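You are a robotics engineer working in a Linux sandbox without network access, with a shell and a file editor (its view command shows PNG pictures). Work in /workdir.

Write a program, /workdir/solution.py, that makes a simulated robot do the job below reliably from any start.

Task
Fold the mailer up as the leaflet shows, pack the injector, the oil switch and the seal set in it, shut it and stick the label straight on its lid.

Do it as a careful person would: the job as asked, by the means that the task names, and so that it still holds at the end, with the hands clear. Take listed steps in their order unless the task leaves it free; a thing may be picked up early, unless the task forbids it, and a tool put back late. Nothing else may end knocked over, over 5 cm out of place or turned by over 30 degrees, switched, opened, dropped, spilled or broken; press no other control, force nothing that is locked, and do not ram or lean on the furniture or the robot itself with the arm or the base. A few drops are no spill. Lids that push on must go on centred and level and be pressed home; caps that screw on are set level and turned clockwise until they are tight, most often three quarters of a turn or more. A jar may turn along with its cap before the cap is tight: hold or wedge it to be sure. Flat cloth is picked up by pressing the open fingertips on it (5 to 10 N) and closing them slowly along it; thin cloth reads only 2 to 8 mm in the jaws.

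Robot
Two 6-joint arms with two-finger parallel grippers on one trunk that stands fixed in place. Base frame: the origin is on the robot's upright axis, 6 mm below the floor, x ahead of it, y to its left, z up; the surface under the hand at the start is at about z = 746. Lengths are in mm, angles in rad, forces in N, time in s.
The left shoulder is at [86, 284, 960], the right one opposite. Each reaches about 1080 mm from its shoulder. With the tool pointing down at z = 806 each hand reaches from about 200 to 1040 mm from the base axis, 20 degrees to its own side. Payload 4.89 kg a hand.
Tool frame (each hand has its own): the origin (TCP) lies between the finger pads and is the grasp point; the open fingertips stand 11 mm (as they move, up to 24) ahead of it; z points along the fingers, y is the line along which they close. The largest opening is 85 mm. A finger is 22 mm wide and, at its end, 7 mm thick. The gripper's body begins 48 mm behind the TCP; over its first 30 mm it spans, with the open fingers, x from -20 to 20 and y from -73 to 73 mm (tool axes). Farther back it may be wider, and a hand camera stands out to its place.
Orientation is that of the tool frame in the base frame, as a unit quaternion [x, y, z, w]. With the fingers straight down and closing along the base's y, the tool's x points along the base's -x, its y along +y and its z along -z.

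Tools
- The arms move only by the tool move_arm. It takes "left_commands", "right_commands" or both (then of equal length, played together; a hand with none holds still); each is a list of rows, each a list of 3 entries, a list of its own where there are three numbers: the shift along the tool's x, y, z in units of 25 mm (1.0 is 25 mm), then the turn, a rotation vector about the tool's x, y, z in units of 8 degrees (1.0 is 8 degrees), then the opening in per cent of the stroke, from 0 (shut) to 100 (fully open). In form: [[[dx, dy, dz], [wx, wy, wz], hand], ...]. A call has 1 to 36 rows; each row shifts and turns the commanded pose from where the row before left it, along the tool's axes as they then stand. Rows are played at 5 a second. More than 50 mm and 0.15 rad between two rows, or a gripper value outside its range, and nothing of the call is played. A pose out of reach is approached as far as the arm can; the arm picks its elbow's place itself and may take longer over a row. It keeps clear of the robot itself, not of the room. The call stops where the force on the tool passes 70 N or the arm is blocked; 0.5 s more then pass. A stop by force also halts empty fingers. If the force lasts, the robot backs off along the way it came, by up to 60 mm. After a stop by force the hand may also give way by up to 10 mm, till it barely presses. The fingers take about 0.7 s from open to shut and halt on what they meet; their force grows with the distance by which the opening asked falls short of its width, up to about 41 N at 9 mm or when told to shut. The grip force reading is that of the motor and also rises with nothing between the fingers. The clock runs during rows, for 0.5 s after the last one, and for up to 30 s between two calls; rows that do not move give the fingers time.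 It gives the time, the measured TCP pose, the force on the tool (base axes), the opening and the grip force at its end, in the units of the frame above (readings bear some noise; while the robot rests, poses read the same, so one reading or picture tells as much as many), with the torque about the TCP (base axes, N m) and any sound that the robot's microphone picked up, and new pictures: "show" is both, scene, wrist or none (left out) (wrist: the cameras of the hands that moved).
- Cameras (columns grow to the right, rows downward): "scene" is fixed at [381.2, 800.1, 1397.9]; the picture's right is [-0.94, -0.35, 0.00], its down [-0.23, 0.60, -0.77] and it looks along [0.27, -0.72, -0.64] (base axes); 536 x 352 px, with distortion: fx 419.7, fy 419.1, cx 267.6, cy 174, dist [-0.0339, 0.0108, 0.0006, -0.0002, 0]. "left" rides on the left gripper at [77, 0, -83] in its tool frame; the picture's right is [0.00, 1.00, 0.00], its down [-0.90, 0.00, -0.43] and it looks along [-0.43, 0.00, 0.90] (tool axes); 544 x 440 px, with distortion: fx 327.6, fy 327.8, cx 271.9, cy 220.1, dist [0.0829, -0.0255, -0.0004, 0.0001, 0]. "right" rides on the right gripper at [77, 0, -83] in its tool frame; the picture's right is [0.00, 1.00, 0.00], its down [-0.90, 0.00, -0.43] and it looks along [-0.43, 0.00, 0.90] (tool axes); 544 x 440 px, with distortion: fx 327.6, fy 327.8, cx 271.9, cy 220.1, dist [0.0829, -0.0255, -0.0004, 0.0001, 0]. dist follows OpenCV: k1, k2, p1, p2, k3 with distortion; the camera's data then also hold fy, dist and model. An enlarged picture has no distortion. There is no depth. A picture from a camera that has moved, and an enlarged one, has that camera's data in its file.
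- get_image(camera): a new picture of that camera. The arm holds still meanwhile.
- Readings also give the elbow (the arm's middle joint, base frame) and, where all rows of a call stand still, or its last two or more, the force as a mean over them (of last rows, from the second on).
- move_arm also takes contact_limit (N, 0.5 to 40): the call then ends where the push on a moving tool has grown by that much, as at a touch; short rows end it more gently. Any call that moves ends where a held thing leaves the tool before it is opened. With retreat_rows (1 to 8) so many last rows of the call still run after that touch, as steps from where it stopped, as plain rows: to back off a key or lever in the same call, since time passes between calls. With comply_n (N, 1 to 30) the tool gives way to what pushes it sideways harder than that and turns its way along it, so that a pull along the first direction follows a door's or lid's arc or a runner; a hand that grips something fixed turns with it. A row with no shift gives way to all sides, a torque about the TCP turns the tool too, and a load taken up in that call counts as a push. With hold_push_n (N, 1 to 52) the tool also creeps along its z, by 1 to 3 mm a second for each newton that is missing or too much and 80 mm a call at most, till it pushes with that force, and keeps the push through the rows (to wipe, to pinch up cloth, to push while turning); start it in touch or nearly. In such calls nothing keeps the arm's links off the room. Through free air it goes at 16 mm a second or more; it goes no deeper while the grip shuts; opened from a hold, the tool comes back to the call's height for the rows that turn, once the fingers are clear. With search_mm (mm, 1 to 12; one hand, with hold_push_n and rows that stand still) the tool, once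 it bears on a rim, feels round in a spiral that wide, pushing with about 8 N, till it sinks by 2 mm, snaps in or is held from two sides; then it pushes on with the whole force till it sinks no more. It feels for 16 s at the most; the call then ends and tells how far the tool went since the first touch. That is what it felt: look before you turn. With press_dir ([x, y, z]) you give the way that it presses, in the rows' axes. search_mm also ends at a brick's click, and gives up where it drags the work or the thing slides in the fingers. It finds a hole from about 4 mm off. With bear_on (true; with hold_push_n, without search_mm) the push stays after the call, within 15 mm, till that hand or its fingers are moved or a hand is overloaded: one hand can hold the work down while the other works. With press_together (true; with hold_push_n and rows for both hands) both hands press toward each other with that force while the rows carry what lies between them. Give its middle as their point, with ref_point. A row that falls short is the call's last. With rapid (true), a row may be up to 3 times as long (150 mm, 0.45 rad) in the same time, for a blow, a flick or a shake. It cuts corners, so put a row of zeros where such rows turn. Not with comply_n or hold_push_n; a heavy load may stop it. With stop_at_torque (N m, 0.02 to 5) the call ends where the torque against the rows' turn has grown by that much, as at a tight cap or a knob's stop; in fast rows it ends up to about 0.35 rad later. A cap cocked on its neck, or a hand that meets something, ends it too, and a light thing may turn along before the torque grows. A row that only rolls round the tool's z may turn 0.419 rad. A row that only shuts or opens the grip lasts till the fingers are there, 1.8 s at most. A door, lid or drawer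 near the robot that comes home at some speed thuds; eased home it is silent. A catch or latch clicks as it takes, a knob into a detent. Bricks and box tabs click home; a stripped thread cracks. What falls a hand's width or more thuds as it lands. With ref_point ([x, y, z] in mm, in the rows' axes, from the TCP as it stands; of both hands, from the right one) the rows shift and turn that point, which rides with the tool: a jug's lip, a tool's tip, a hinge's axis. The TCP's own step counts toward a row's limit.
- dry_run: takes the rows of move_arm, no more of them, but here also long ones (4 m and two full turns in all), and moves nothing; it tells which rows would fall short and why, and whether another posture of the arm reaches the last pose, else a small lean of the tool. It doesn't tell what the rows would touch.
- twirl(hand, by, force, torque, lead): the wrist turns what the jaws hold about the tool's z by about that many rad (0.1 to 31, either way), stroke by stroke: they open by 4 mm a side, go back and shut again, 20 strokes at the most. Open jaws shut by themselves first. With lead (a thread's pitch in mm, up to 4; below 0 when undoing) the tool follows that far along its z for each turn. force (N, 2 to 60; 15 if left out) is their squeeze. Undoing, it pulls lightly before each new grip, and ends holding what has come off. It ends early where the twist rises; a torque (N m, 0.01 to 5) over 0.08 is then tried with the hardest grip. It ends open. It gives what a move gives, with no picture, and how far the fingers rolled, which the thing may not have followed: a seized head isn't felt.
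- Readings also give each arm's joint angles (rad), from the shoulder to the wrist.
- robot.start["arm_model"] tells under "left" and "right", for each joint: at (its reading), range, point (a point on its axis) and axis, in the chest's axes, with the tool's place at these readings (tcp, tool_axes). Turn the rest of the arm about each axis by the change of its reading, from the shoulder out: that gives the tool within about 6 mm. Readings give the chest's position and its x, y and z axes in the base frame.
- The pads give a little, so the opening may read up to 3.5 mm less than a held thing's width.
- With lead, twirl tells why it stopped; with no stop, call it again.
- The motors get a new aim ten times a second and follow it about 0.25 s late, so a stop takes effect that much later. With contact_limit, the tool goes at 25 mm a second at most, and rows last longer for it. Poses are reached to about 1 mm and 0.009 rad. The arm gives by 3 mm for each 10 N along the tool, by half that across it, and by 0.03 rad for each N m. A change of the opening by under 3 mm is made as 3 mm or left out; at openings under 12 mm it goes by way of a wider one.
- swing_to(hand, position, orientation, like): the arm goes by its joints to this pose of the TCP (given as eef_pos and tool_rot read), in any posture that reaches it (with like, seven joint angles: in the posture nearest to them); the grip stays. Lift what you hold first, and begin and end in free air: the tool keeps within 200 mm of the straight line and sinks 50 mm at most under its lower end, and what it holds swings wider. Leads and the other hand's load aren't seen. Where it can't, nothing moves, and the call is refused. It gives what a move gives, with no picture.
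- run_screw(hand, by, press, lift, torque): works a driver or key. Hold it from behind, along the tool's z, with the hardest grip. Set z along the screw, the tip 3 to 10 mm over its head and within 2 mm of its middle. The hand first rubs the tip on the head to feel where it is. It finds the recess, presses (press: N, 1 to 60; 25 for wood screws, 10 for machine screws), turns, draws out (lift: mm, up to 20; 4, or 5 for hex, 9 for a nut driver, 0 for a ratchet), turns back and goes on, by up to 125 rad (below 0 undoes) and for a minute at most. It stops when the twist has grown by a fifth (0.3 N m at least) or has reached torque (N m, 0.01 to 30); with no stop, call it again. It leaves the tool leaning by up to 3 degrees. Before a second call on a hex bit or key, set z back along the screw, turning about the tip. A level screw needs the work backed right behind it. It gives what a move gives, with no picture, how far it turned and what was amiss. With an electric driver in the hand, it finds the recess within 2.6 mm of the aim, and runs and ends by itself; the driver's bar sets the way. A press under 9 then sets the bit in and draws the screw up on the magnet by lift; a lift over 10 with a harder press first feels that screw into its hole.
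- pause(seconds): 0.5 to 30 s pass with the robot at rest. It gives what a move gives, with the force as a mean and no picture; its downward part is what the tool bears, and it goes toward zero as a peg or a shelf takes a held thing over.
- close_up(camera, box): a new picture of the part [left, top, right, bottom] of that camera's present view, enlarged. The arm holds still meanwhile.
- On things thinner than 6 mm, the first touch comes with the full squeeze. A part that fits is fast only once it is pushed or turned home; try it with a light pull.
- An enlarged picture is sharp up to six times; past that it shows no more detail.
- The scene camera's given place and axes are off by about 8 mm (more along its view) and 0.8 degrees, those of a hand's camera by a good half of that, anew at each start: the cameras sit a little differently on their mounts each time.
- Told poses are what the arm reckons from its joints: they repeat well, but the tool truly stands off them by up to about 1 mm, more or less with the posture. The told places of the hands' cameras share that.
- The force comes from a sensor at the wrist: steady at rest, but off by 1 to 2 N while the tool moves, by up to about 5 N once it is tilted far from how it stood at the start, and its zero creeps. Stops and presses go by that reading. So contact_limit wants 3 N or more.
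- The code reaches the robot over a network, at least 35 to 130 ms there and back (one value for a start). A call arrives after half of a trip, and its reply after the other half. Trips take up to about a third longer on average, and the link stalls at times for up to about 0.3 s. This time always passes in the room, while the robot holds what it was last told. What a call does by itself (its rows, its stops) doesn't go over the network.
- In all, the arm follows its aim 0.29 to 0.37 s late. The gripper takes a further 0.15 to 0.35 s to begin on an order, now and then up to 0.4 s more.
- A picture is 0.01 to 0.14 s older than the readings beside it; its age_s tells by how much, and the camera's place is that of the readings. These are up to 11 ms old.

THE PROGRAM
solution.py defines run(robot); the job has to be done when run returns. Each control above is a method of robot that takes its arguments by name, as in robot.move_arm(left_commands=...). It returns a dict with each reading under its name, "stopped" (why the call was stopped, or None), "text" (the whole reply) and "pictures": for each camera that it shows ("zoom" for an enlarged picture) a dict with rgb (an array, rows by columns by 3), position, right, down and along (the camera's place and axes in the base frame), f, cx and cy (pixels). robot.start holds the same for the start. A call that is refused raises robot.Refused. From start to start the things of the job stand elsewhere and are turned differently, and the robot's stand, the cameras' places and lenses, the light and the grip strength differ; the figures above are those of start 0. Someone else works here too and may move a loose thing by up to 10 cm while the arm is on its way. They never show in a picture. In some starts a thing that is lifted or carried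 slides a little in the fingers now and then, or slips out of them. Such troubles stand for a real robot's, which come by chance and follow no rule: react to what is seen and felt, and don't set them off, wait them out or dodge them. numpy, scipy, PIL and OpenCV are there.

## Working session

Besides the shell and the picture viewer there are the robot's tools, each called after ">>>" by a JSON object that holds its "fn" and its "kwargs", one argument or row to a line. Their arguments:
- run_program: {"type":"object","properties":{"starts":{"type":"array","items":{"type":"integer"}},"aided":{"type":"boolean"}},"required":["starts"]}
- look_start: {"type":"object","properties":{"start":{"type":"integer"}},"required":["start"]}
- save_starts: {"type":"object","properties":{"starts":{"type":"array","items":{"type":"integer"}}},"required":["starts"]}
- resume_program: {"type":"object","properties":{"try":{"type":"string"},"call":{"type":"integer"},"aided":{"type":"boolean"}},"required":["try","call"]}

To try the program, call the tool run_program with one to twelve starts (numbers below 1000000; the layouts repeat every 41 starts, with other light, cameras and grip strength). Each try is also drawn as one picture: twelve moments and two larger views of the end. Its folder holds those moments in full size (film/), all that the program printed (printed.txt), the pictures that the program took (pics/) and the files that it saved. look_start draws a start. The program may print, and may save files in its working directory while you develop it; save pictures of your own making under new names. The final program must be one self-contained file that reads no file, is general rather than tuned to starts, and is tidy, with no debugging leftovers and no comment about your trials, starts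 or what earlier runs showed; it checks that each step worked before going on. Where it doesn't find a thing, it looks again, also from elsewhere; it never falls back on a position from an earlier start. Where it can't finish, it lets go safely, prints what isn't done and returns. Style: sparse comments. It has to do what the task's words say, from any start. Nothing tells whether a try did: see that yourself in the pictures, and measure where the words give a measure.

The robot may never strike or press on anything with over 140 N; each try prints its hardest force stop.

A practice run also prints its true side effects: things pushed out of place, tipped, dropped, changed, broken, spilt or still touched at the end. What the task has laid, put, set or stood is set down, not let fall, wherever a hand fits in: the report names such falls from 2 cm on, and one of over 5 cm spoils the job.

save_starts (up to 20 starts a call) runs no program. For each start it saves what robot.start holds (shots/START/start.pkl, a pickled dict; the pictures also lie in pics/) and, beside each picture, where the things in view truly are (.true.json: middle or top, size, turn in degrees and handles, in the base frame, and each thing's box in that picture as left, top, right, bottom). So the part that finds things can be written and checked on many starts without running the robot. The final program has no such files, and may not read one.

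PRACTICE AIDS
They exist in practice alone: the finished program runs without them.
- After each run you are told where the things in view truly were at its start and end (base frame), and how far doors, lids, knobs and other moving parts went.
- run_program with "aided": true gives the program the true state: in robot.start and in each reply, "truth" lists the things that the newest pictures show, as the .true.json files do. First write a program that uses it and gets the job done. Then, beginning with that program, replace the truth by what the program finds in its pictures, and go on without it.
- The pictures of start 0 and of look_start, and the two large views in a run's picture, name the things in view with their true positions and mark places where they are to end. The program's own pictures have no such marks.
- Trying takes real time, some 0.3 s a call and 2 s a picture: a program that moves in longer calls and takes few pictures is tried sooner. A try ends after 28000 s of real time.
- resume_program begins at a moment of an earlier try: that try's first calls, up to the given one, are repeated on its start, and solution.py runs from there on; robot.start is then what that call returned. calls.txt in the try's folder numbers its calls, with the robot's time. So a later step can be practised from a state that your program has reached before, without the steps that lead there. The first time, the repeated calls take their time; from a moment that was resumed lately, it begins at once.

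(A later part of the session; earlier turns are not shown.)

```bash
cd /workdir && cat dev/see.py dev/place.py
```

```text
LENS = vec(77, 0, -83)


def viewpoint(frame, target, distance, R, gap=0.0):
    """The pose from which the hand's camera sees a point past its own fingers."""
    tcp = np.asarray(target, float) - R @ (distance * vec(-sind(10), 0, cosd(10)) + LENS)
    return frame.pose(tcp + R[:, 2] * tip_length(gap), R, gap)


def hand_capsules(pose, whole):
    half = pose.gap / 2
    parts = [((0, 0, -85), (0, 0, -260), 45)]
    for s in (1, -1):
        parts += [((0, s * (half + 6), -5), (0, s * (half + 8), -50), 16),
                  ((0, s * (half + 18), -58), (0, s * 52, -100), 24)]
    if whole:
        parts += [((82, 0, -130), (-45, 0, -130), 34), ((0, 0, -265), (0, 0, -300), 120)]
    return [(pose.tip + pose.R @ vec(*a), pose.tip + pose.R @ vec(*b), r) for a, b, r in parts]


class View:
    """A picture of a hand's camera; mounts holds how the cameras truly sit."""

    def __init__(self, hand, picture, mounts, poses):
        self.hand, self.mounts, self.rgb = hand, mounts, np.asarray(picture['rgb'])
        self.raw = dict(picture)  # DEBUG
        self.place = vec(*picture['position'])
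        self.axes = np.column_stack([picture[k] for k in ('right', 'down', 'along')])
        self.focal = vec(picture['f'], picture.get('fy', picture['f']))
        self.middle = vec(picture['cx'], picture['cy'])
        self.dist = picture.get('dist', np.zeros(5))
        self.smooth = cv2.GaussianBlur(self.rgb.astype('f4'), (0, 0), 0.7)
        self.blue = np.ascontiguousarray(self.smooth[..., 2])
        self.blockers = [c for h, p in poses.items() for c in hand_capsules(p, h != hand)]

    def camera(self, state=None):
        d = vec(*[(state or {}).get((self.hand, i), self.mounts.get((self.hand, i), 0.0)) for i in range(6)])
        return self.place + self.axes @ d[:3], self.axes @ cv2.Rodrigues(np.radians(d[3:]))[0]

    def project(self, P, state=None):
        eye, axes = self.camera(state)
        d = (P - eye) @ axes
        depth = np.maximum(d[..., 2], 1e-3)
        x, y, k = d[..., 0] / depth, d[..., 1] / depth, self.dist
        r2 = np.minimum(x * x + y * y, 1.6)
        s = 1 + k[0] * r2 + k[1] * r2 * r2 + 2 * k[2] * np.clip(y, -2, 2) + 2 * k[3] * np.clip(x, -2, 2)
        return np.stack([x * s + k[3] * r2, y * s + k[2] * r2], -1) * self.focal + self.middle

    def shows(self, P):
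        """Which points lie in the picture and are not behind a hand."""
        uv = self.project(P)
        ok = (uv > 4).all(-1) & (uv < vec(*self.blue.shape[::-1]) - 5).all(-1)
        eye = self.camera()[0]
        ray = P - eye
        length2 = (ray * ray).sum(-1)
        for a, b, r in self.blockers:
            for c in np.linspace(a, b, 2 + int(1.5 * np.linalg.norm(b - a) / r)) - eye:
                along = ray @ c
                t = np.clip(along / length2, 0, 1)
                ok &= c @ c - 2 * t * along + t * t * length2 > r * r
        return ok

    def sample(self, image, uv):
        uv = np.clip(uv, -10, 2000).astype('f4')
        return cv2.remap(image, uv[..., 0], uv[..., 1], cv2.INTER_LINEAR, borderMode=cv2.BORDER_REPLICATE)

    def steps(self, uv, normal, reach):
        """How sharply the picture turns from pale to dark along these normals, every half pixel."""
        at = np.arange(-int(2 * reach) - 2, int(2 * reach) + 3) / 2
        line = uv[:, None] + at[:, None] * normal[:, None]
        across = normal[:, None, ::-1] * (1, -1)
        b = sum(self.sample(self.blue, line + k * across) for k in (-1.5, 0, 1.5)) / 3
        level = maximum_filter1d(b, 11, axis=1)[:, 2:-2]
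        return at[2:-2], (b[:, :-4] - b[:, 4:]) / (level + 15)


class Sheet:
    """Hinged panels whose outlines are matched to pictures. A state holds x, y, z, yaw and the creases' angles."""

    def __init__(self, panels, thickness):
        self.panels, self.names, self.thickness = panels, list(panels), thickness
        self.raster = np.full((1400, 1400), 255, np.uint8)
        rows = []
        for i, (name, (parent, crease, way, outline)) in enumerate(panels.items()):
            corners = np.array(outline, float)
            cv2.fillPoly(self.raster, [np.round(corners * 2 + 700).astype(np.int32)], i)
            creases = [(c, w, o) for n, (p, c, w, o) in panels.items() if p and name in (n, p)]
            for a, b in zip(corners, np.roll(corners, -1, 0)):
                n = int(np.linalg.norm(b - a) / 5)
                for t in (np.arange(n) + 0.5) / max(n, 1):
                    p = a + t * (b - a)
                    cut = not any(abs((p - c) @ w) < 0.1 for c, w, _ in creases)
                    rows.append((i, cut, *p, 0, *unit(b - a)[::-1] * (1, -1), 0))
        rows = np.array(rows)
        self.owner, self.cut, self.spot, self.out = rows[:, 0].astype(int), rows[:, 1] > 0, rows[:, 2:5], rows[:, 5:]

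    def frames(self, s):
        R0 = turn('z', s['yaw']) @ turn('x', s.get('pitch', 0)) @ turn('y', s.get('roll', 0))
        R, t = zip(*[panel_frame(n, s, self.panels) for n in self.names])
        return R0 @ np.array(R), np.array(t) @ R0.T + (s['x'], s['y'], s['z'])

    def first_hit(self, frames, eye, P, skip):
        """Distance past each point at which its line of sight meets another panel."""
        length = np.linalg.norm(P - eye, axis=1)
        first = np.full(len(P), np.inf)
        for i, (R, t) in enumerate(zip(*frames)):
            e, ray = (eye - t) @ R, (P - eye) @ R
            k = (self.thickness * (e[2] > 0) - e[2]) / np.where(abs(ray[:, 2]) < 1e-6, 1e-6, ray[:, 2])
            cell = np.clip((e[:2] + k[:, None] * ray[:, :2]) * 2 + 700.5, 0, 1399).astype(int)
            hit = (self.raster[cell[:, 1], cell[:, 0]] == i) & (k > 0) & (skip != i)
            first = np.where(hit, np.minimum(first, (k - 1) * length), first)
        return first

    def edges(self, s, view, only=None):
        """The outline points that this view should show: their numbers, flat places, pixels and normals."""
        frames = R, t = self.frames(s)
        eye = view.camera(s)[0]
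        n = np.flatnonzero(np.isin(self.owner, [self.names.index(k) for k in only or self.names]))
        R, t, spot = R[self.owner[n]], t[self.owner[n]], self.spot[n].copy()
        spot[:, 2] = self.thickness * (((eye - t) * R[:, :, 2]).sum(1) > 0)
        P, out = np.einsum('nij,nj->ni', R, spot) + t, np.einsum('nij,nj->ni', R, self.out[n])
        uv = view.project(P, s)
        along = view.project(P + np.cross(R[:, :, 2], out), s) - uv
        normal = along[:, ::-1] * (1, -1) / (np.linalg.norm(along, axis=1)[:, None] + 1e-9)
        spread = ((view.project(P + out, s) - uv) * normal).sum(1)
        normal *= np.sign(spread)[:, None]
        far_face = P + R[:, :, 2] * (self.thickness - 2 * spot[:, 2:])
        rim = ((view.project(far_face, s) - uv) * normal).sum(1)
        margin = out * (2 / np.maximum(abs(spread), 0.2))[:, None]
        ok = view.shows(P) & (abs(spread) > 0.2)
        ok &= self.first_hit(frames, eye, P - margin, self.owner[n]) > -3
        beyond = self.first_hit(frames, eye, P + margin, self.owner[n])
        ok &= np.isinf(beyond) | (self.cut[n] & (rim > 1.2) & (beyond > -3))
        return n[ok], spot[ok], uv[ok], normal[ok]

    def support(self, s, views, only=None, reach=2.0):
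        """For each outline point in sight, how clearly the pictures show an edge there, from 0 to 1."""
        found = [np.zeros(0)]
        for view in views:
            _, _, uv, normal = self.edges(s, view, only)
            if len(uv):
                found.append(np.clip((view.steps(uv, normal, reach)[1].max(1) - 0.06) / 0.1, 0, 1))
        return np.concatenate(found)

    def scan(self, s, views, key, values, only=None):
        scores = [(self.support({**s, key: v}, views, only) - 0.4).sum() for v in values]
        return {**s, key: float(values[int(np.argmax(np.convolve(scores, (1, 2, 1), 'same')))])}

    def fit(self, start, views, free, reaches=(8, 4, 2.5, 2), only=None):
        """Refine the free entries of a state; free gives how far off each may be."""
        keys, sigma = list(free), vec(*free.values())
        x = x0 = vec(*[start.get(k, 0.0) for k in keys])

        def state(values):
            return {**start, **dict(zip(keys, values))}

        def misses(values):
            s = state(values)
            R, t = self.frames(s)
            return np.concatenate([((view.project(np.einsum('nij,nj->ni', R[own], spot) + t[own], s) - goal)
                                    * normal).sum(1) for view, own, spot, goal, normal in matches])

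        for reach in reaches:
            matches = []
            for view in views:
                n, spot, uv, normal = self.edges(state(x), view, only)
                if len(n):
                    at, drop = view.steps(uv, normal, reach + 0.5)
                    best = (drop * np.exp(-0.5 * (at / reach) ** 2))[:, 1:-1].argmax(1) + 1
                    for _ in range(2):
                        a, b, c = [drop[np.arange(len(n)), best + k] for k in (-1, 0, 1)]
                        shift = at[best] + 0.25 * (a - c) / np.minimum(a - 2 * b + c, -1e-6)
                        best = np.clip(best + (c > b) - 1 * (a > b), 1, len(at) - 2)
                    ok = (b > 0.09) & (b >= np.maximum(a, c))
                    matches.append((view, self.owner[n][ok], spot[ok], (uv + shift[:, None] * normal)[ok], normal[ok]))
            if sum(len(m[1]) for m in matches) < 5:
                break
            miss = misses(x)
            J = np.column_stack([(misses(x + 0.02 * e) - miss) / 0.02 for e in np.eye(len(x))])
            step = np.zeros(len(x))
            for scale in np.linspace(reach / 2, reach / 4, 6):
                weight = 0.3 / (1 + ((miss + J @ step) / scale) ** 2)
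                step = -np.linalg.solve(J.T * weight @ J + np.diag(sigma ** -2),
                                        J.T * weight @ miss + (x - x0) / sigma ** 2)
            x = x + step
        self.matches = matches  # DEBUG
        return state(x)


MAILER = Sheet(PANELS, 3.0)
CELL = 4.0
GRID = np.dstack(np.meshgrid(np.arange(250, 1300, CELL), np.arange(-900, 900, CELL)))


def from_above(view, z):
    """The picture laid out on a level plane over GRID, and where it holds."""
    P = np.dstack([GRID, np.full(GRID.shape[:2], z)])
    return view.sample(view.smooth, view.project(P)) + 4, view.shows(P)


def wood_and_card(view, z):
    rgb, seen = from_above(view, z)
    warm, yellow = np.log(rgb[..., 0] / rgb[..., 2]), np.log(rgb[..., 1] / rgb[..., 2])
    middle = seen & (abs(GRID[..., 0] - 750) < 170) & (abs(GRID[..., 1]) < 600)
    if middle.sum() < 100:
        return np.zeros_like(seen), np.zeros_like(seen), seen
    sure = middle & (yellow > np.percentile(yellow[middle], 85) - 0.15)
    wood = (abs(yellow - np.median(yellow[sure])) < 0.2) & (abs(warm - np.median(warm[sure])) < 0.3)
    card = (warm < np.median(warm[sure]) - 0.4) & (rgb[..., 2] > 1.3 * np.median(rgb[..., 2][sure]))
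    return wood & seen, card & seen, seen


def spot_blank(views, z):
    """Rough place of the flat blank, by matching its shape at every turn."""
    evidence = np.clip(sum(card * 1.0 - wood for wood, card, _ in [wood_and_card(v, z) for v in views]), -1, 1)
    shape = cv2.resize((MAILER.raster < 255).astype('f4'), (175, 175), interpolation=cv2.INTER_AREA)
    shape = 2 * shape - cv2.dilate(shape, np.ones((11, 11)))
    best = []
    for yaw in range(-180, 180, 3):
        turned = cv2.warpAffine(shape, cv2.getRotationMatrix2D((87, 87), -yaw, 1), (175, 175))
        score = cv2.filter2D(evidence.astype('f4'), -1, turned, borderType=cv2.BORDER_CONSTANT)
        best.append((score.max(), *GRID.reshape(-1, 2)[score.argmax()], z, yaw))
    return dict(zip(('x', 'y', 'z', 'yaw'), max(best)[1:]))


def table_edge(views, z, near=None):
    """A frame on the table's front edge, with x along it to the right and y into the table."""
    along = np.arange(-500.0, 501, 8)
    if near is None:
        near, depth, turns = Frame((500, 0, z), -90), np.arange(-260.0, 261), np.arange(-14, 14.1, 0.2)
    else:
        depth, turns = np.arange(-45.0, 46), np.arange(-2, 2.01, 0.05)
    P = near.o + along[:, None, None] * near.R[:, 0] + depth[None, :, None] * near.R[:, 1]
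    rise = np.zeros(P.shape[:2], 'f4')
    for view in views:
        rgb = view.sample(view.smooth, view.project(P)) + 4
        yellow = cv2.GaussianBlur(np.log(rgb[..., 1] ** 2 / rgb[..., 2] / rgb[..., 0]), (9, 1), 1.5)
        rise += np.clip(np.gradient(yellow, axis=1), 0, 0.08) * view.shows(P)
    best = []
    for a in turns:
        cols = np.arange(len(depth)) + along[:, None] * np.tan(np.radians(a))
        score = np.sum([np.interp(c, np.arange(len(depth)), r, 0, 0) for c, r in zip(cols, rise)], axis=0)
        best.append((score.max(), depth[score.argmax()], a))
    score, shift, a = max(best)
    return Frame(near.point(0, shift, 0), near.yaw + a) if score > 0.8 else None


# name: (size, the colour channel that stands out, and by how much)
CARTONS = {'injector': ((105, 46, 22), 0, 0.5), 'seal set': ((70, 45, 22), 1, 0.11),
           'oil switch': ((60, 36, 32), 2, 0.17)}
COMPASS = np.array([(cosd(a), sind(a)) for a in range(0, 360, 10)])
CORNERS = np.array([(x, y, z) for z in (0, 1) for x, y in ((-0.5, -0.5), (0.5, -0.5), (0.5, 0.5), (-0.5, 0.5))])


def carton_blobs(view, white, name, level):
    """Patches of a carton's colour: where they would lie at that level, their size in mm2 and their outline."""
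    _, channel, margin = CARTONS[name]
    tone = np.log(view.smooth / white + 0.03)
    lead = tone[..., channel] - np.delete(tone, channel, axis=2).max(2)
    mask = ((lead > margin) & (tone.max(2) > -1.9)).astype(np.uint8)
    eye, axes = view.camera()
    join = 2 * int(6 * view.focal[0] / (eye[2] - level)) + 1
    count, labels = cv2.connectedComponents(cv2.dilate(mask, np.ones((join, join))))
    for k in np.argsort(-np.bincount(labels[mask > 0], minlength=count))[:8]:
        pixels = np.argwhere((labels == k) & (mask > 0))[:, ::-1]
        if len(pixels) > 30:
            hull = cv2.convexHull(pixels.astype('f4'))[:, 0]
            rays = np.c_[(hull - view.middle) / view.focal, np.ones(len(hull))] @ axes.T
            if (rays[:, 2] < -0.2).all():
                flat = (eye + rays * (level - eye[2]) / rays[:, 2:])[:, :2]
                yield (flat.max(0) + flat.min(0)) / 2, cv2.contourArea(flat.astype('f4')), hull


def find_carton(views, whites, name, floor, where, tolerance):
    """The frame under a carton's middle, with x along its length; where tells which places count."""
    size = vec(*CARTONS[name][0])
    fits = []
    for view in views:
        for spot, area, hull in carton_blobs(view, whites[view.hand], name, floor + size[2] / 2):
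            if not (0.35 < area / size[0] / size[1] < 3.2 and where(vec(*spot, floor))):
                continue
            scale = np.linalg.norm(view.camera()[0] - (*spot, floor)) / view.focal[0]

            def corners(q):
                return CORNERS * size @ turn('z', q[2]).T + (q[0], q[1], floor)
< truncated lines 288-325 >
..., dark), shape)]
        score = a * np.maximum(b, 0)
        best.append((score.max(), *GRID.reshape(-1, 2)[score.argmax()], z + FEEDER_HEIGHT, yaw))
    return dict(zip(('x', 'y', 'z', 'yaw'), max(best)[1:])) if max(best)[0] > 0.25 else None


def card_colour(views, s):
    """The colour that each hand's camera gives the flat blank."""
    P = np.mgrid[-80:81:10, -100:281:10, 3:4].reshape(3, -1).T @ turn('z', s['yaw']).T + (s['x'], s['y'], s['z'])
    return {h: np.median(np.vstack([v.sample(v.smooth, v.project(P)[None])[0][v.shows(P)]
                                    for v in views if v.hand == h]), axis=0) for h in ('left', 'right')}


PLACE = dict(x=15, y=15, yaw=5)


class Job(Rig):
    """The robot and what it knows of the scene."""

    def __init__(self, robot):
        super().__init__(robot)
        self.mounts, self.cartons = {}, {}
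        self.box = self.edge = self.label = self.whites = None

    @property
    def M(self):
        return frame_of(self.box)

    def look(self, paths=None, hands=None):
        if paths:
            self.move(paths, speed=200, rest=2)
        poses = {h: self.measured(h) for h in self.at}
        views = [View(h, self.robot.get_image(camera=h)['pictures'][h], self.mounts, poses) for h in hands or paths]
        keep(self, views)  # DEBUG
        return views


def frame_of(state):
    return Frame((state['x'], state['y'], state['z']), state['yaw'])


def over(g, hand, goal, height=130):
    """A way to the goal that first rises to this height above the table."""
    level = g.box['z'] + height
    return [p.moved(UP * max(0, level - p.tip[2])) for p in (g.at[hand], goal)] + [goal]


def overviews(g):
    """Pairs of pictures of the whole table, from one vantage after another."""
    room = Frame((0, 0, 740), -90)
    for across, ahead, distance, tilt in ((270, 565, 540, 0), (270, 830, 570, 18), (470, 720, 500, 10),
                                          (170, 720, 480, 10)):
        poses = {HAND[s]: viewpoint(room, (s * across, ahead, 0), distance, lean(tilt, -90, -90)) for s in HAND}
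        yield g.look({h: [g.at[h].moved(UP * max(0, 1010 - g.at[h].tip[2])), p] for h, p in poses.items()})


def find_blank(g, z):
    views = []
    for pair in overviews(g):
        views += pair
        if len(views) > 2:
            state = MAILER.fit(spot_blank(views, z), views, dict(PLACE, z=10), (12, 8, 5))
            if MAILER.support(state, views, reach=5).sum() > 200:
                return state, views
    raise Halt('the flat mailer was not found')


def middle(g):
    """A frame at the middle of the flat blank."""
    return Frame(g.M.point(0, 50, 0), g.M.yaw)


def survey(g):
    g.box, views = find_blank(g, 741)
    square = Frame(middle(g).o, -90)
    for across, tilt, toward, camera in ((50, 28, -45, -20), (60, 34, -35, -150)):
        views += g.look({HAND[s]: viewpoint(square, (s * across, 0, 0), 380, slant(s, tilt, toward, camera))
                         for s in HAND})
    mounts = {(h, i): 4 if i < 3 else 0.5 for h in g.at for i in range(6)}
    g.box = MAILER.fit(g.box, views, {**PLACE, 'z': 10, **mounts}, (12, 7, 4))
    g.move({HAND[s]: [above(square, (s * 105, 0), tilted(s, 8, 0), g.box['z'] - square.o[2] + z) for z in (116, 16)]
            for s in HAND})
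    g.move({h: p.moved(UP * -19) for h, p in g.at.items()}, speed=30, rest=1)
    if min(g.force(h)[2] for h in g.at) < 3:
        g.move({h: p.moved(UP * -7) for h, p in g.at.items()}, speed=30, rest=1)
    g.box['z'] = np.mean([g.measured(h).tip[2] for h in g.at]) - 3.2
    g.move({h: p.moved(UP * 60) for h, p in g.at.items()})
    g.box = MAILER.fit(g.box, views, {**PLACE, **mounts}, (5, 3, 2, 2))
    g.mounts.update({k: g.box.pop(k) for k in mounts})
    g.whites, z = card_colour(views, g.box), g.box['z']
    more = overviews(g)
    while not find_things(g, views):
        pair = next(more, None)
        if pair is None:
            raise Halt('the table edge, the label or a carton was not found')
        views += pair
    close = g.look({HAND[s]: over(g, HAND[s], g.edge.pose((s * 200, 90, 220), lean(0, 0, -90))) for s in HAND})
    g.edge = table_edge(close, z, g.edge) or g.edge
    versus(g, 'survey edge %.0f %.1f' % (g.edge.o[0], g.edge.yaw))  # DEBUG


def find_things(g, views):
    z = g.box['z']
    g.edge, g.label = table_edge(views[:2] + views[8:], z), spot_label(views[:4] + views[8:], g.whites, z)
    if not (g.edge and g.label):
        return False
    g.label = LABEL.fit(g.label, views, dict(PLACE, z=2))
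    g.cartons = {name: find_carton(views, g.whites, name, z, lambda p: on_table(g, p), 9) for name in CARTONS}
    return all(g.cartons.values())


def on_table(g, p):
    return 0 < g.edge.local(p)[1] < 620 and abs(p[1]) < 750


def outside(frame, size, P):
    """Distance of points from an oblong that is centred in a frame."""
    return np.linalg.norm(np.maximum(abs(frame.local(P)[..., :2]) - vec(*size[:2]) / 2, 0), axis=-1)


FEEDER = (120, 118, 75)
OVERHANG = 20.0
NOOK = vec(164.6, 73.1)


def feeder(g):
    return Frame(frame_of(g.label).point(0, 36, -FEEDER[2]), g.label['yaw'])


def workplace(g, room=300, depth=OVERHANG):
    """A place for the mailer with this much room to the feeder, this far behind the table's edge."""
    corners = g.edge.local([feeder(g).point(c * (120, 164, 0)) for c in CORNERS])
    return Frame(g.edge.point(min(280, corners[:, 0].min()) - room, depth, 0), g.edge.yaw)


def bench(g):
    """Where the folded box is packed and shut."""
    return workplace(g, 230, np.clip(620 - g.edge.o[0], 85, 210))


def outlines(path):
    """Points on the blank's rim along a path of its middle; a path's rows are x, y, z, yaw."""
    rim = MAILER.spot[MAILER.cut][::3] - (0, 50, 0)
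    return np.array([rim @ turn('z', p[3]).T + p[:3] for p in path])


def plan_slide(g):
    """A path to the workplace that keeps off the feeder and off what stands at the back of the table."""
    start, work = vec(*middle(g).o, g.M.yaw), workplace(g)
    yaw = start[3] + wrap(work.yaw - start[3])
    pivot, goal = work.point(0, 160, 0), vec(*work.point(0, 60, 0), yaw)
    routes = [[start, goal]]
    for bearing in (-90, -120, -150, 180, -60):
        for length in (10, 60, 130):
            aside = start + (*work.R @ vec(cosd(bearing), sind(bearing), 0) * length, 0)
            routes += [[start, aside, goal], [start, aside, vec(*pivot, start[3]), vec(*pivot, yaw), goal]]
    best = []
    for route in routes:
        path = np.vstack([start] + [np.linspace(a, b, 2 + int(np.linalg.norm((b - a) * (1, 1, 1, 3)) / 14))[1:]
                                    for a, b in zip(route, route[1:])])
        rim = outlines(path)
        room = outside(feeder(g), FEEDER, rim).min(1)
        cell = np.clip(g.M.local(rim[g.edge.local(rim)[..., 1] > 440])[:, :2] * 2 + 700, 0, 1399).astype(int)
        strays = (MAILER.raster[cell[:, 1], cell[:, 0]] == 255).sum()
        near_edge = np.maximum(0, 60 - g.edge.local(path[1:, :3])[:, 1]).sum()
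        best.append((10 * np.maximum(0, 25 - room).sum() + 5 * strays + near_edge + len(path), len(best), path))
    return min(best)[2]


def above(frame, spot, R, height):
    """Shut fingers whose lowest point is this high over a spot."""
    return frame.pose(touching((*spot, height), -UP, R), R)


def stretch(p, side=-1):
    """How far a point lies beyond the easy reach of an upright hand."""
    return np.linalg.norm(p[:2] - (60, -420 * side)) - 880


def reaching(p, side, camera):
    """Tool axes as upright as the arm's reach allows at this point."""
    tilt = np.interp(stretch(p, side), (-500, -420, 0, 150), (-8, 0, 0, 35))
    return lean(tilt, np.degrees(np.arctan2(-420 * side - p[1], 60 - p[0])), camera)


def fingers_at(place, spots, height):
    """Shut fingers of the right and the left hand at two spots beside the blank."""
    poses = {}
    for side, spot in zip(HAND, spots):
        p = Frame(place[:3], place[3]).point(spot[0], spot[1] - 50, height)
        R = reaching(p, side, place[3] - 90 * np.sign(spots[0][0]))
        poses[HAND[side]] = Pose((*p[:2], touching(p, -UP, R)[2]), R, 0)
    return poses


def shove(g, path, loose, snug):
    """Set the fingers down at the loose spots and push the blank along the path from the snug ones."""
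    g.move({h: over(g, h, p) for h, p in fingers_at(path[0], loose, 12).items()})
    g.move(fingers_at(path[0], loose, -0.7), speed=35)
    steps = [fingers_at(p, snug, -0.7) for p in path]
    g.move({h: [s[h] for s in steps] for h in g.at}, speed=110 if len(path) > 4 else 25, rest=2)
    g.move({h: [p, p.moved(UP * 40)] for h, p in fingers_at(path[-1], loose, 1).items()})
    x, y, _ = Frame(path[-1, :3], path[-1, 3]).point(0, -50, 0)
    g.box.update(x=x, y=y, yaw=path[-1, 3])


def slide(g, path):
    """Cage the blank by two opposite nooks between ear and side flap, and take it as far as one stroke goes."""
    def merit(nook):
        swing = abs(wrap(path[:, 3] + np.degrees(np.arctan2(nook[1], nook[0])) + 90))
        return np.cumprod(swing < 72).sum(), (path[0, 3] - path[-1, 3]) * nook.prod()

    nook = max((NOOK * (u, v) for u in (1, -1) for v in (1, -1)), key=merit)
    spots = np.array([nook, -nook])
    shove(g, path[:merit(nook)[0]], spots + 7 * np.sign(spots), spots + 3 * np.sign(spots))


def square_up(g, work):
    """Push each side flap by its edge to where it belongs."""
    ends = [np.sign(work.local(g.M.point(side * 185, 0, 0))[1]) for side in HAND]
    path = np.array([(*middle(g).o, g.M.yaw), (*work.point(0, 50, 0), g.M.yaw + wrap(work.yaw - g.M.yaw))])
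    shove(g, path, *[[(side * 185, end * v) for side, end in zip(HAND, ends)] for v in (78, 69.3)])


def locate_blank(g):
    square = Frame(middle(g).o, -90)
    views = g.look({HAND[s]: over(g, HAND[s], viewpoint(square, (s * 90, 0, 0), 380, tilted(s, 12, 0))) for s in HAND})
    state = MAILER.fit(g.box, views, PLACE, (16, 10, 5, 2.5, 2))
    note('support %.2f' % MAILER.support(state, views).mean(), 'lag', g.M.local(frame_of(state).o).round(1), round(state['yaw'] - g.M.yaw, 1))  # DEBUG
    if MAILER.support(state, views).mean() < 0.6:
        state = dict(find_blank(g, g.box['z'])[0], z=g.box['z'])
    g.box = state
    versus(g, 'blank')  # DEBUG


def place_blank(g):
    for _ in range(10):
        work, path = workplace(g), plan_slide(g)
        rim = outlines(path)
        fingers = [Frame(p[:3], p[3]).point(u, v, 0) for p in path for u in (-185, 185) for v in (-140, 40)]
        later = [bench(g).point(u, v, 0) for u in range(-250, 200, 30) for v in range(-80, 161, 30)]
        clear_away(g, np.vstack([*rim, *fingers, *later, rim[-1] - 30 * work.R[:, 0]]))
        off = work.local(g.M.o)
        note('off', off.round(1), round(wrap(g.M.yaw - work.yaw), 1))  # DEBUG
        if abs(off[0]) < 15 and abs(off[1]) + 4 * abs(wrap(g.M.yaw - work.yaw)) < 6:
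            return
        if abs(off[0]) < 15 and abs(off[1]) + 3 * abs(wrap(g.M.yaw - work.yaw)) < 45:
            square_up(g, work)
        else:
            slide(g, path)
        locate_blank(g)
    raise Halt('the flat mailer would not slide to the edge of the table')


def clear_away(g, swept):
    """Set aside the cartons that lie far off or where the blank will pass."""
    for name in sorted(CARTONS, key=lambda n: -g.cartons[n].o[1]):
        size = CARTONS[name][0]
        for _ in range(4):
            if outside(g.cartons[name], size, swept).min() > 15 and stretch(g.cartons[name].o) < 0:
                break
            grip = pick(g, name, across=True)
            carton = g.cartons[name]
            spots = [Frame(g.edge.point(-left, depth, 0), carton.yaw)
                     for left in range(300, 601, 15) for depth in range(90, 361, 15)]
            others = np.vstack([f.point(c * k * CARTONS[n][0]) for n, f in g.cartons.items() if n != name
                                for c in CORNERS[:4] for k in ((1, 1, 0), (0, 1, 0))])
            spot = min(spots, key=lambda f: np.linalg.norm(f.o - carton.o) + 50 * (
                max(0, 40 - outside(f, size, swept).min()) + max(0, 50 - outside(f, size, others).min())
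                + max(0, 500 - f.o[0]) + max(0, stretch(f.o) + 20)))
            goal = setting(grip, carton, spot)
            g.move({'left': [grip.moved(UP * 40), goal.moved(UP * 40), goal.moved(UP * 8)]})
            if holds(g, name, across=True):
                g.move({'left': goal.moved(-UP)}, speed=20, contact_limit=6)
                g.cartons[name] = spot
                let_go(g, 'left', 16)
            else:
                let_go(g, 'left', 16)
                seek_carton(g, name)
        else:
            raise Halt('the %s could not be set aside' % name)


def setting(grip, carton, spot):
    """The hand's pose when the carton that it grips lies on a spot."""
    level = unit(grip.R[:, 1] * (1, 1, 0))
    x = np.cross(level, grip.R[:, 2])
    return spot.pose(carton.local(grip.tip), carton.R.T @ aim(np.cross(x, level), x), grip.gap)


def let_go(g, hand, wider):
    g.move({hand: g.at[hand].moved(gap=min(85, g.at[hand].gap + wider))}, rest=3)
    g.move({hand: g.at[hand].moved(UP * 90)})


def holds(g, name, across):
    return g.width('left') > CARTONS[name][0][across] - 3.6


def seek_carton(g, name):
    for views in overviews(g):
        found = find_carton(views, g.whites, name, g.box['z'], lambda p: on_table(g, p), 9)
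        if found:
            g.cartons[name] = found
            return
    raise Halt('the %s was not found' % name)


def pick(g, name, across, depth=14):
    """Grip a carton from above with the left hand, across its width or along its length."""
    size = CARTONS[name][0]

    def grip_pose():
        carton = g.cartons[name]
        R = reaching(carton.o, -1, 180 + wrap(carton.yaw + (0 if across else 90) - 180, 180))
        return Pose(carton.point(0, 0, max(size[2] - depth, 3 + 42 * abs(R[2, 1]))), R, min(85, size[across] + 22))

    for _ in range(7):
        hover = grip_pose().moved(UP * 100)
        views = g.look({'left': over(g, 'left', hover, 100)})
        found = find_carton(views, g.whites, name, g.box['z'], lambda p: on_table(g, p), 5)
        if not found:
            seek_carton(g, name)
            continue
        g.cartons[name] = found
        if not fake(g) and name in g.robot.T: note('pick', name, found.local(g.robot.T[name]['centre']).round(1), round(wrap(g.robot.T[name]['yaw'] - found.yaw, 180), 1))  # DEBUG
        grip = grip_pose()
        if np.linalg.norm((grip.tip - hover.tip)[:2]) > 25:
            continue
        g.move({'left': [grip.moved(UP * 60), grip.moved(UP * (depth + 12))]})
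        if g.move({'left': grip}, speed=25, contact_limit=7):
            continue
        grip = grip.moved(gap=size[across] - 5)
        g.move({'left': grip}, rest=4)
        note('grip', g.width('left'), g.last.get('left_finger_force'))  # DEBUG
        if holds(g, name, across):
            return grip
        let_go(g, 'left', 25)
    raise Halt('the %s could not be gripped' % name)
```

```bash
cd /workdir && cat dev/fold.py dev/pack.py dev/shut.py
```

```text
def hold(g, hand, spot, R):
    """Pin the card to the table."""
    g.move({hand: [above(g.M, spot, R, 45), above(g.M, spot, R, 9)]})
    g.move({hand: above(g.M, spot, R, -13)}, speed=30)


def rise(g, hand, by):
    g.move({hand: [g.at[hand].moved(UP * 14), g.at[hand].moved(UP * by)]}, speed=100)


def carried_by(name):
    return [name] + [n for child, panel in PANELS.items() if panel[0] == name for n in carried_by(child)]


def measure(g, views, ranges):
    """Update the mailer's place and the angles of the panels named, which lie within the ranges given."""
    moved = [n for name in ranges for n in carried_by(name)]
    state = MAILER.fit(g.box, views, dict(x=6, y=6, yaw=3), (16, 10, 5), [n for n in PANELS if n not in moved])
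    for name, (low, high) in ranges.items():
        state = MAILER.scan(state, views, name, np.arange(low, high, 1.0), carried_by(name))
    loose = {n: 2 for n in PANELS if abs(state.get(n, 0)) > 20} | {n: 5 for n in moved}
    g.box = MAILER.fit(state, views, dict(x=3, y=3, yaw=1) | loose, (8, 4, 2.5, 2))
    versus(g, 'measure %.2f' % MAILER.support(g.box, views, moved).mean(), [n for n in loose if abs(g.box[n]) > 3 and (n in moved or not g.box.get(('top', -1)))])  # DEBUG
    if (MAILER.support(g.box, views, moved) - 0.5).sum() <= 0:
        raise Halt('the mailer is not as expected')


def on_tuck(g, back):
    """The slanted fingers bear on the right rim of the tuck flap."""
    r, below = np.interp(back, (0, 90), (208, 194)), 16 + 16 * max(0, cosd(back))
    return g.M.pose((69, 61.5 + r * cosd(back) + below * sind(back), r * sind(back) - below * cosd(back)),
                    lean(46, 0, 180))


def on_wall(g, name, spot, angle, R):
    """Near the end of a wall's travel the push goes straight down, so that the blank stays put."""
    return g.M.pose(behind(name, spot, {name: min(angle, 148)}, R) - UP * 0.9 * max(0, angle - 148), R)


def on_back(g, back):
    R = lean(7, 70, 180)
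    return on_wall(g, 'back', (0, 108), back, R)


def on_front(g, front):
    R = lean(np.interp(front, (30, 110), (29, 5)), -90, 0)
    return on_wall(g, 'front', (40, -np.interp(front, (0, 60), (117, 108))), front, R)


def start_back(g):
    """Tip the blank over the table's edge to get a finger under its far end, and break the back crease."""
    M, upright, R = g.M, lean(0, 0, -90), lean(46, 0, 180)
    lever = 100 - g.edge.local(M.o)[1]
    g.move({'left': [above(M, (-10, -100), upright, z) for z in (60, 7)],
            'right': [M.pose((135, 272, 120), R), M.pose((110, 272, 14), R)]})
    g.move({'left': above(M, (-10, -100), upright, 3 - 0.28 * lever)}, speed=20, rest=1)
    g.move({'right': M.pose((69, 272, 12), R)}, speed=60)
    g.move({'left': above(M, (-10, -100), upright, 10)}, speed=30)
    rise(g, 'left', 40)
    hold(g, 'left', (-50, 15), lean(30, 180, -90))
    g.box['back'] = 75
    g.move({'right': [on_tuck(g, a) for a in (15, 30, 45, 60, 75)]}, speed=120)
    tell(g, 'up', 'scene')  # DEBUG
    g.box['back'] = 35
    g.move({'right': [on_tuck(g, a) for a in (60, 45, 28)]}, speed=120)
    rise(g, 'left', 40)


def raise_back(g):
    start_back(g)
    hold(g, 'left', (-205, 15), lean(25, 180, -90))
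    bend = 158
    for _ in range(4):
        R, aside = lean(20, 20, 180), 110 * g.M.R[:, 0]
        arc = [on_tuck(g, a) for a in np.linspace(g.box['back'] - 10, 130, 8)]
        down = [g.M.pose(behind('lid', (50, 205), {'back': 127}, R), R), on_back(g, 128)]
        g.box['back'] = 128
        g.move({'right': arc}, speed=150)
        g.move({'right': down}, speed=100)
        g.box['back'] = bend
        g.move({'right': on_back(g, bend)}, speed=40, rest=40)
        tell(g, 'held %d' % bend, 'right')  # DEBUG
        g.box['back'] = 128
        g.move({'right': down[-1]}, speed=60)
        g.move({'right': [down[0], arc[-1]]}, speed=100)
        g.box['back'] = bend - 72
        arc = [on_tuck(g, a) for a in np.linspace(130, 62, 6)]
        g.move({'right': arc}, speed=120)
        views = g.look({'right': [arc[-1].moved(aside), viewpoint(g.M, (70, 50, 70), 360, tilted(1, 45, 0))]})
        g.box.update({('back ear', s): -10 for s in HAND})
        measure(g, views, {'back': (15, 110)})
        if g.box['back'] > 83 or bend >= 163:
            break
        bend = min(163, bend + 1.2 * (88 - g.box['back']))
        start = on_tuck(g, g.box['back'] - 10)
        g.move({'right': [start.moved(aside), start]})
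    rise(g, 'left', 90)


def raise_front(g):
    g.move({'left': g.M.pose((-70, 0, 100), lean(30, -163, -90))})
    hold(g, 'left', (-50, 9), lean(30, -163, -90))
    under, out = on_front(g, 0).moved(UP * -8), -g.M.R[:, 1]
    g.move({'right': [under.moved(20 * out + UP * 90), under.moved(20 * out + UP * 5)]})
    g.move({'right': under}, speed=60)
    bend, start = 158, 0
    for _ in range(3):
        g.box['front'] = bend
        g.move({'right': [on_front(g, a) for a in np.linspace(start, bend, 11)]}, speed=60, rest=40)
        tell(g, 'held %d' % bend, 'right')  # DEBUG
        g.box['front'] = bend - 72
        g.move({'right': [on_front(g, a) for a in np.linspace(bend, 55, 7)]}, speed=60)
        views = g.look({'right': [g.at['right'].moved(UP * 60), viewpoint(g.M, (70, -20, 30), 320, tilted(1, 40, -17))]})
        g.box.update({('front ear', s): -14 for s in HAND})
        measure(g, views, {'front': (15, 100)} | {('front ear', s): (-35, 10) for s in HAND})
        if g.box['front'] > 83 or bend >= 163:
            break
        bend, start = min(163, bend + 1.2 * (90 - g.box['front'])), 55
        g.move({'right': [on_front(g, start).moved(UP * 60), on_front(g, start)]})


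def on_ear(g, side, end, angle):
    wall = 'back' if end > 0 else 'front'
    ear = wall + ' ear', side
    R = tilted(side, np.interp(angle, (0, 70, 160), (42, 38, 33) if end > 0 else (5, 22, 22)),
               np.interp(angle, (0, 45, 160), (-15, 10, 19) if end > 0 else (6, 0, -18)))
    return g.M.pose(behind(ear, (side * 143, end * 80), {wall: 86, ear: angle}, R), R)


def backed_off(pose, by):
    return pose.moved(-by * pose.R[:, 2])


def look_at_side(g, side):
    return g.look({HAND[side]: viewpoint(g.M, (side * 90, 5, 30), 290, tilted(side, 28, 0))})


def fold_ears(g, side):
    hand = HAND[side]
    ears = {1: ('back ear', side), -1: ('front ear', side)}
    bends = {1: 154, -1: 154}
    for _ in range(4):
        for end, bend in bends.items():
            start = g.box.get(ears[end], 0) - 20
            first = on_ear(g, side, end, start)
            g.move({hand: [backed_off(first, 90), first]})
            g.box[ears[end]] = bend
            g.move({hand: [on_ear(g, side, end, a) for a in np.linspace(start, bend, 10)]}, speed=70, rest=30)
            tell(g, 'held %d' % bend, hand)  # DEBUG
            g.box[ears[end]] = 90
            g.move({hand: [on_ear(g, side, end, a) for a in np.linspace(bend, 60, 6)]}, speed=70)
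            g.move({hand: backed_off(g.at[hand], 90)})
        measure(g, look_at_side(g, side), {ear: (-20, 125) for ear in ears.values()})
        bends = {end: min(170, bend + 1.3 * (93 - g.box[ears[end]])) for end, bend in bends.items()
                 if g.box[ears[end]] < 86}
        if not bends:
            return


def on_flap(g, side, outer, curl):
    """The inner finger bears on the side flap, and the outer one backs the wall once the flap curls over."""
    total = outer + curl
    R = tilted(side, np.interp(total, (30, 100, 205, 240), (32, 14, 14, 7)),
               np.interp(total, (30, 100, 220), (-12, 15, 38)))
    Rp, t = panel_frame(('inner', side), {('outer', side): outer, ('top', side): curl / 2, ('inner', side): curl / 2})
    out = R[:, 1] * np.sign(R[0, 1] * side)
    hull = np.vstack([TIP_HULL, TIP_HULL * (1, 0, 1)]) @ R.T
    depth = (hull[hull @ out < 0.1] @ Rp[:, 2]).max()
    corner = t + Rp @ vec(side * np.interp(total, (10, 60, 100, 240), (226, 210, 206, 213)),
                          np.interp(total, (30, 100, 220), (-53, -15, 32)), -depth)
    gap = np.interp(curl, (10, 60), (0, 1)) * max(0, np.interp(curl, (100, 125), (114, 106)) - side * corner[0]) / abs(out[0])
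    return g.M.pose(corner + out * gap / 2, R, gap)


def roll_side(g, side):
    hand = HAND[side]
    out = side * g.M.R[:, 0]
    under = on_flap(g, side, 0, 0).moved(4 * out - 12 * UP)
    g.move({hand: [under.moved(20 * out + UP * 90), under.moved(20 * out + UP * 5)]})
    g.move({hand: under}, speed=60)
    for steps, speed in (([(a, min(a, 10)) for a in range(0, 91, 15)], 80),
                         ([(90, a) for a in (30, 50, 70, 85, 105, 120, 135, 150)], 50)):
        outer, curl = steps[-1]
        g.box.update({('outer', side): outer, ('top', side): curl / 2, ('inner', side): curl / 2})
        g.move({hand: [on_flap(g, side, *step) for step in steps]}, speed=speed)
        tell(g, 'flap %d F%.0f' % (curl, g.force(hand)[2]), hand, 'scene')  # DEBUG


def latch_side(g, side):
    """Squeeze the wall flat, and press its rolled edge with the palm until both tabs click into their slots."""
    hand, R = HAND[side], tilted(side, 0, 38)
    g.clicks = 2 * fake(g)  # DEBUG
    for gap in (6, 6, 0, 6, 0):
        shut = g.M.pose((side * 100, 32, 32), R, gap)
        g.move({hand: [between(g.at[hand], shut, t) for t in np.linspace(0.1, 1, 8)]}, rest=4)
        tell(g, 'closed %s' % g.last.get(hand + '_finger_force'), hand)  # DEBUG
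        for z in (7, 2, -2, -5, -8, -11):
            g.move({hand: g.M.pose((side * 100, 32, z), R, gap)}, speed=20, rest=1)
            if g.force(hand)[2] > (35 if g.clicks > 1 else 55):
                break
        g.move({hand: [g.M.pose((side * 100, 32, 20), R, gap), g.M.pose((side * 100, 32, 20), R, 26)]}, rest=2)
        if g.clicks > 1:
            break
    else:
        raise Halt('the tabs of the %s wall did not click home' % hand)
    g.clicks = 0
    g.box.update({(n, side): 90 for n in ('top', 'inner', 'front ear', 'back ear')}, front=88, back=88)
    g.move({hand: g.M.pose((side * 100, 10, 95), tilted(side, 0, 20), 30)})


def grip_wall(g, side, v=-8, forward=0):
    pose = g.M.pose((side * 100, v, 32), tilted(side, 0, forward), 40)
    g.move({HAND[side]: [backed_off(pose, 65), pose]})
    g.move({HAND[side]: g.at[HAND[side]].moved(gap=0)}, rest=4)


def shift_box(g, side, goal):
    """Slide the box by the wall that is gripped."""
    grip = g.at[HAND[side]]
    pose = goal.pose(g.M.local(grip.tip), g.M.R.T @ grip.R)
    g.box.update(x=goal.o[0], y=goal.o[1], yaw=goal.yaw)
    g.move({HAND[side]: pose}, speed=70, rest=1)


def right_wall(g):
    fold_ears(g, 1)
    roll_side(g, 1)
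    g.move({'left': g.at['left'].moved(UP * 8)})
def right_latch(g):  # DEBUG
    latch_side(g, 1)
    rise(g, 'left', 30)
    g.move({'left': g.M.pose((-150, 10, 130), tilted(-1, 25, 0))})


def left_wall(g):
    grip_wall(g, 1)
    shift_box(g, 1, workplace(g, 170, OVERHANG - 3))
    measure(g, look_at_side(g, -1), {(n, -1): (-25, 10) for n in ('front ear', 'back ear')})
    fold_ears(g, -1)
def left_roll(g):  # DEBUG
    roll_side(g, -1)
    latch_side(g, -1)


# name: (where it is set down in the box, its turn there, whether it is gripped across its width)
STOWAGE = {'injector': ((-25, -1), 0, True), 'oil switch': ((54, -12), 90, True), 'seal set': ((-20, -20), 0, False)}
INJECTOR_ROW = 29.0


def in_box(g, p):
    return (abs(g.M.local(p)[:2]) < (92, 58)).all()


def lookout(g, side, forward=5):
    return viewpoint(g.M, (side * 25, -5, 35), 380, tilted(side, 32, forward))


def inspect(g):
    """Look into the open box: update its place and return the cartons that lie in it."""
    views = g.look({HAND[s]: over(g, HAND[s], lookout(g, s), 100) for s in HAND})
    measure(g, views, {})
    found = {name: find_carton(views, g.whites, name, g.box['z'] + 3, lambda p: in_box(g, p), 9) for name in CARTONS}
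    for n, f in found.items(): carton_note(g, n, f)  # DEBUG
    return {name: frame for name, frame in found.items() if frame}


def put_in(g, name):
    (u, v), yaw, across = STOWAGE[name]
    grip, lane, slid = pick(g, name, across, depth=11), min(v, -18), 0.0

    def at(*place):
        pose = max((setting(grip, g.cartons[name], Frame(g.M.point(place), g.M.yaw + yaw + k)) for k in (0, 180)),
                   key=lambda p: p.R[:, 0] @ g.M.R @ (-1, -1, 0))
        return pose.moved(-slid * pose.R[:, 0])

    gate = g.M.point(-180, lane, 77)
    own, other = g.look({'left': [grip.moved(UP * 42), at(-240, lane, 43), at(-180, lane, 77)]}, ('left', 'right'))
    seen = find_carton([own], g.whites, name, gate[2], lambda p: np.linalg.norm(p - gate) < 40, 7)
    carton_note(g, name, seen)  # DEBUG
    if seen and np.linalg.norm(seen.o - gate) > 3:
        slid = (seen.o - gate) @ g.at['left'].R[:, 0]
    measure(g, [other], {})
    if holds(g, name, across):
        g.move({'left': [at(u, lane, 77), at(u, lane, 45)]}, speed=120)
    if holds(g, name, across):
        g.move({'left': [at(u, v, 29), at(u, v, 0)]}, speed=25, contact_limit=6)
        tell(g, 'down', 'left', 'right')  # DEBUG
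    g.move({'left': g.at['left'].moved(UP, gap=grip.gap + 11)}, rest=3)
    forward = lane - g.M.local(g.at['left'].tip)[1]
    g.move({'left': [g.at['left'].moved(g.M.R @ d) for d in ((0, 0, 22), (0, forward, 45), (0, forward, 85))]})


def push_back(g, injector):
    """Push the injector toward the back wall with two fingers."""
    (u, v, _), R = g.M.local(injector.o), tilted(-1, 9, 0)
    u, start, end = np.clip(u, -30, -20), max(v - 40, -41), INJECTOR_ROW - 34
    g.move({'left': g.M.pose((u, start, 100), R, 32)})
    grip_wall(g, 1)
    g.move({'left': g.M.pose((u, start, 36), R, 32)})
    if not g.move({'left': g.M.pose((u, start, 12), R, 32)}, speed=25, contact_limit=6):
        g.move({'left': g.M.pose((u, end, 12), R, 32)}, speed=30, rest=1)
    g.move({'left': [g.at['left'].moved(g.M.R @ (0, -2, 25)), g.M.pose((u, -25, 100), R, 32)]})
    let_go(g, 'right', 30)


def pack(g):
    g.move({'left': lookout(g, -1)})
    shift_box(g, 1, bench(g))
    let_go(g, 'right', 30)
    packed = inspect(g)
    for name in STOWAGE:
        for _ in range(4):
            if name not in packed:
                put_in(g, name)
            elif name == 'injector' and g.M.local(packed[name].o)[1] < INJECTOR_ROW - 4:
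                push_back(g, packed[name])
            else:
                break
            packed = inspect(g)
        if name not in packed:
            raise Halt('the %s is not in the box' % name)


def spot_on(name, spot, angles, face=0.0):
    """A point of a panel in the box's frame; the outer face is at 0, the inner at 3."""
    R, t = panel_frame(name, {'back': 89.3, **angles})
    return R @ vec(*spot, face) + t


def tuck_grip(g, side, tuck, r, gap):
    """The jaws astride the tuck flap, their tips this far from its crease."""
    R = turn('x', tuck) @ slant(side, 22, 0, 0)
    return g.M.pose(spot_on('tuck', (side * 35, 242.3 + r), {'tuck': tuck}, 1.5), R, gap)


def pinch_tuck(g, side):
    g.move({HAND[side]: [tuck_grip(g, side, 0, r, 44) for r in (85, 24)]})
    g.move({HAND[side]: tuck_grip(g, side, 0, 24, 0)}, rest=4)


def on_wing(g, side, angle):
    R = tilted(side, np.interp(angle, (0, 160), (38, 30)), np.interp(angle, (0, 60, 160), (-8, 12, 22)))
    return g.M.pose(behind(('wing', side), (side * 134, 200), {'back': 89.3, ('wing', side): angle}, R), R)


def fold_wing(g, side):
    """Bend a wing well past square while the other hand holds the lid."""
    hand, wing, bend = HAND[side], ('wing', side), 157
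    pinch_tuck(g, -side)
    for _ in range(4):
        start = g.box[wing] - 20
        g.move({hand: [on_wing(g, side, start).moved(g.M.R @ (side * 70, 0, 90)), on_wing(g, side, start)]})
        g.box[wing] = bend
        g.move({hand: [on_wing(g, side, a) for a in np.linspace(start, bend, 12)]}, speed=60, rest=30)
        tell(g, 'held %d' % bend, hand, 'scene')  # DEBUG
        g.box[wing] = 93
        g.move({hand: [on_wing(g, side, a) for a in np.linspace(bend, 60, 6)]}, speed=70)
        measure(g, g.look({hand: [backed_off(g.at[hand], 70), lookout(g, side)]}), {wing: (-20, 125)})
        if g.box[wing] > 88:
            return
        bend = min(172, bend + 1.3 * (94 - g.box[wing]))
    raise Halt('the %s wing does not stay folded' % hand)


def release_tuck(g, side, tuck):
    g.move({HAND[side]: tuck_grip(g, side, tuck, 24, 40)}, rest=3)
    g.move({HAND[side]: [tuck_grip(g, side, tuck, 85, 40), lookout(g, side)]})


def fold_wings(g):
    fold_wing(g, -1)
    release_tuck(g, 1, 0)
    fold_wing(g, 1)


def fold_tuck(g):
    """Break the tuck flap's crease, but leave it the spring that will hold the lid shut."""
    grip_wall(g, 1, -25, 22)
    g.box['tuck'] = 84
    g.move({'left': [tuck_grip(g, -1, a, 24, 0) for a in np.linspace(0, 84, 12)]}, rest=15)
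    tell(g, 'held', 'right', 'scene')  # DEBUG
    g.box['tuck'] = 42
    g.move({'left': [tuck_grip(g, -1, a, 24, 0) for a in np.linspace(84, 42, 7)]})
    release_tuck(g, -1, 42)
    g.move({'right': g.at['right'].moved(gap=36)}, rest=3)
    g.move({'right': backed_off(g.at['right'], 110)})
    measure(g, g.look({HAND[s]: lookout(g, s, -14) for s in HAND}), {'tuck': (10, 90)})


def astride(g, lid, tuck, r, b):
    """One fingertip on the tuck flap and one on the lid, this far from the crease between them."""
    front, back = [spot_on(name, (0, 242.3 + d), {'lid': lid, 'tuck': tuck}) for name, d in (('tuck', r), ('lid', -b))]
    span = back - front
    R = turn('x', np.degrees(np.arctan2(span[2], span[1]))) @ lean(15, 0, 0)
    return g.M.pose((front + back) / 2 - 1.2 * R[:, 2], R, np.linalg.norm(span))


def shut(g):
    R = lean(34, 145, 125)
    stop = g.M.pose(behind('back', (0, 103), {'back': 89.3}, R), R)
    g.move({'left': [stop.moved(g.M.R @ d) for d in ((-170, -40, 130), (-150, 30, 40))]})
    first = astride(g, 0, 92, 36, 12)
    g.move({'right': [first.moved(g.M.R @ (0, 14, z), 56) for z in (85, 56)]})
    g.box.update(tuck=92)
    g.move({'right': [first.moved(g.M.R @ (0, 12, 22), 56), first.moved(g.M.R @ (0, 8, 8), 54), first]}, speed=40, rest=1)
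    tell(g, 'first', 'right')  # DEBUG
    g.box.update(lid=20)
    g.move({'right': [astride(g, 10, 92, 36, 15), astride(g, 20, 92, 36, 20)]}, speed=50)
    g.move({'left': stop.moved(g.M.R @ (0, 20, 0))}, speed=100)
    g.move({'left': stop}, speed=40)
    stages = np.array([(20, 92, 36, 20), (58, 109, 35, 45), (65, 108, 35, 50), (70, 103, 34, 50),
                       (80, 96, 15, 55), (88, 91, -1, 60)])
    for a, b in zip(stages, stages[1:]):
        g.box.update(lid=b[0], tuck=b[1])
        g.move({'right': [astride(g, *s) for s in np.linspace(a, b, 7)[1:]]}, speed=50)
        tell(g, 'lid %d' % b[0], 'right', 'scene')  # DEBUG
    R = tilted(1, 10, 0)
    g.move({'right': [g.at['right'].moved(UP * 40), above(g.M, (0, -45), R, 100)]})
    tell(g, 'free', 'right')  # DEBUG
    g.box.update(lid=90, tuck=90)
    g.move({'right': above(g.M, (0, -45), R, 54)}, speed=20, contact_limit=10)
    g.move({'right': g.at['right']}, rest=30)
    tell(g, 'pressed', 'right')  # DEBUG
    g.move({'right': g.at['right'].moved(UP * 20)}, speed=20)
    g.move({'left': stop.moved(g.M.R @ (0, 20, 10))})
    measure(g, g.look({HAND[s]: over(g, HAND[s], lookout(g, s)) for s in HAND}), {'lid': (20, 96)})
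```

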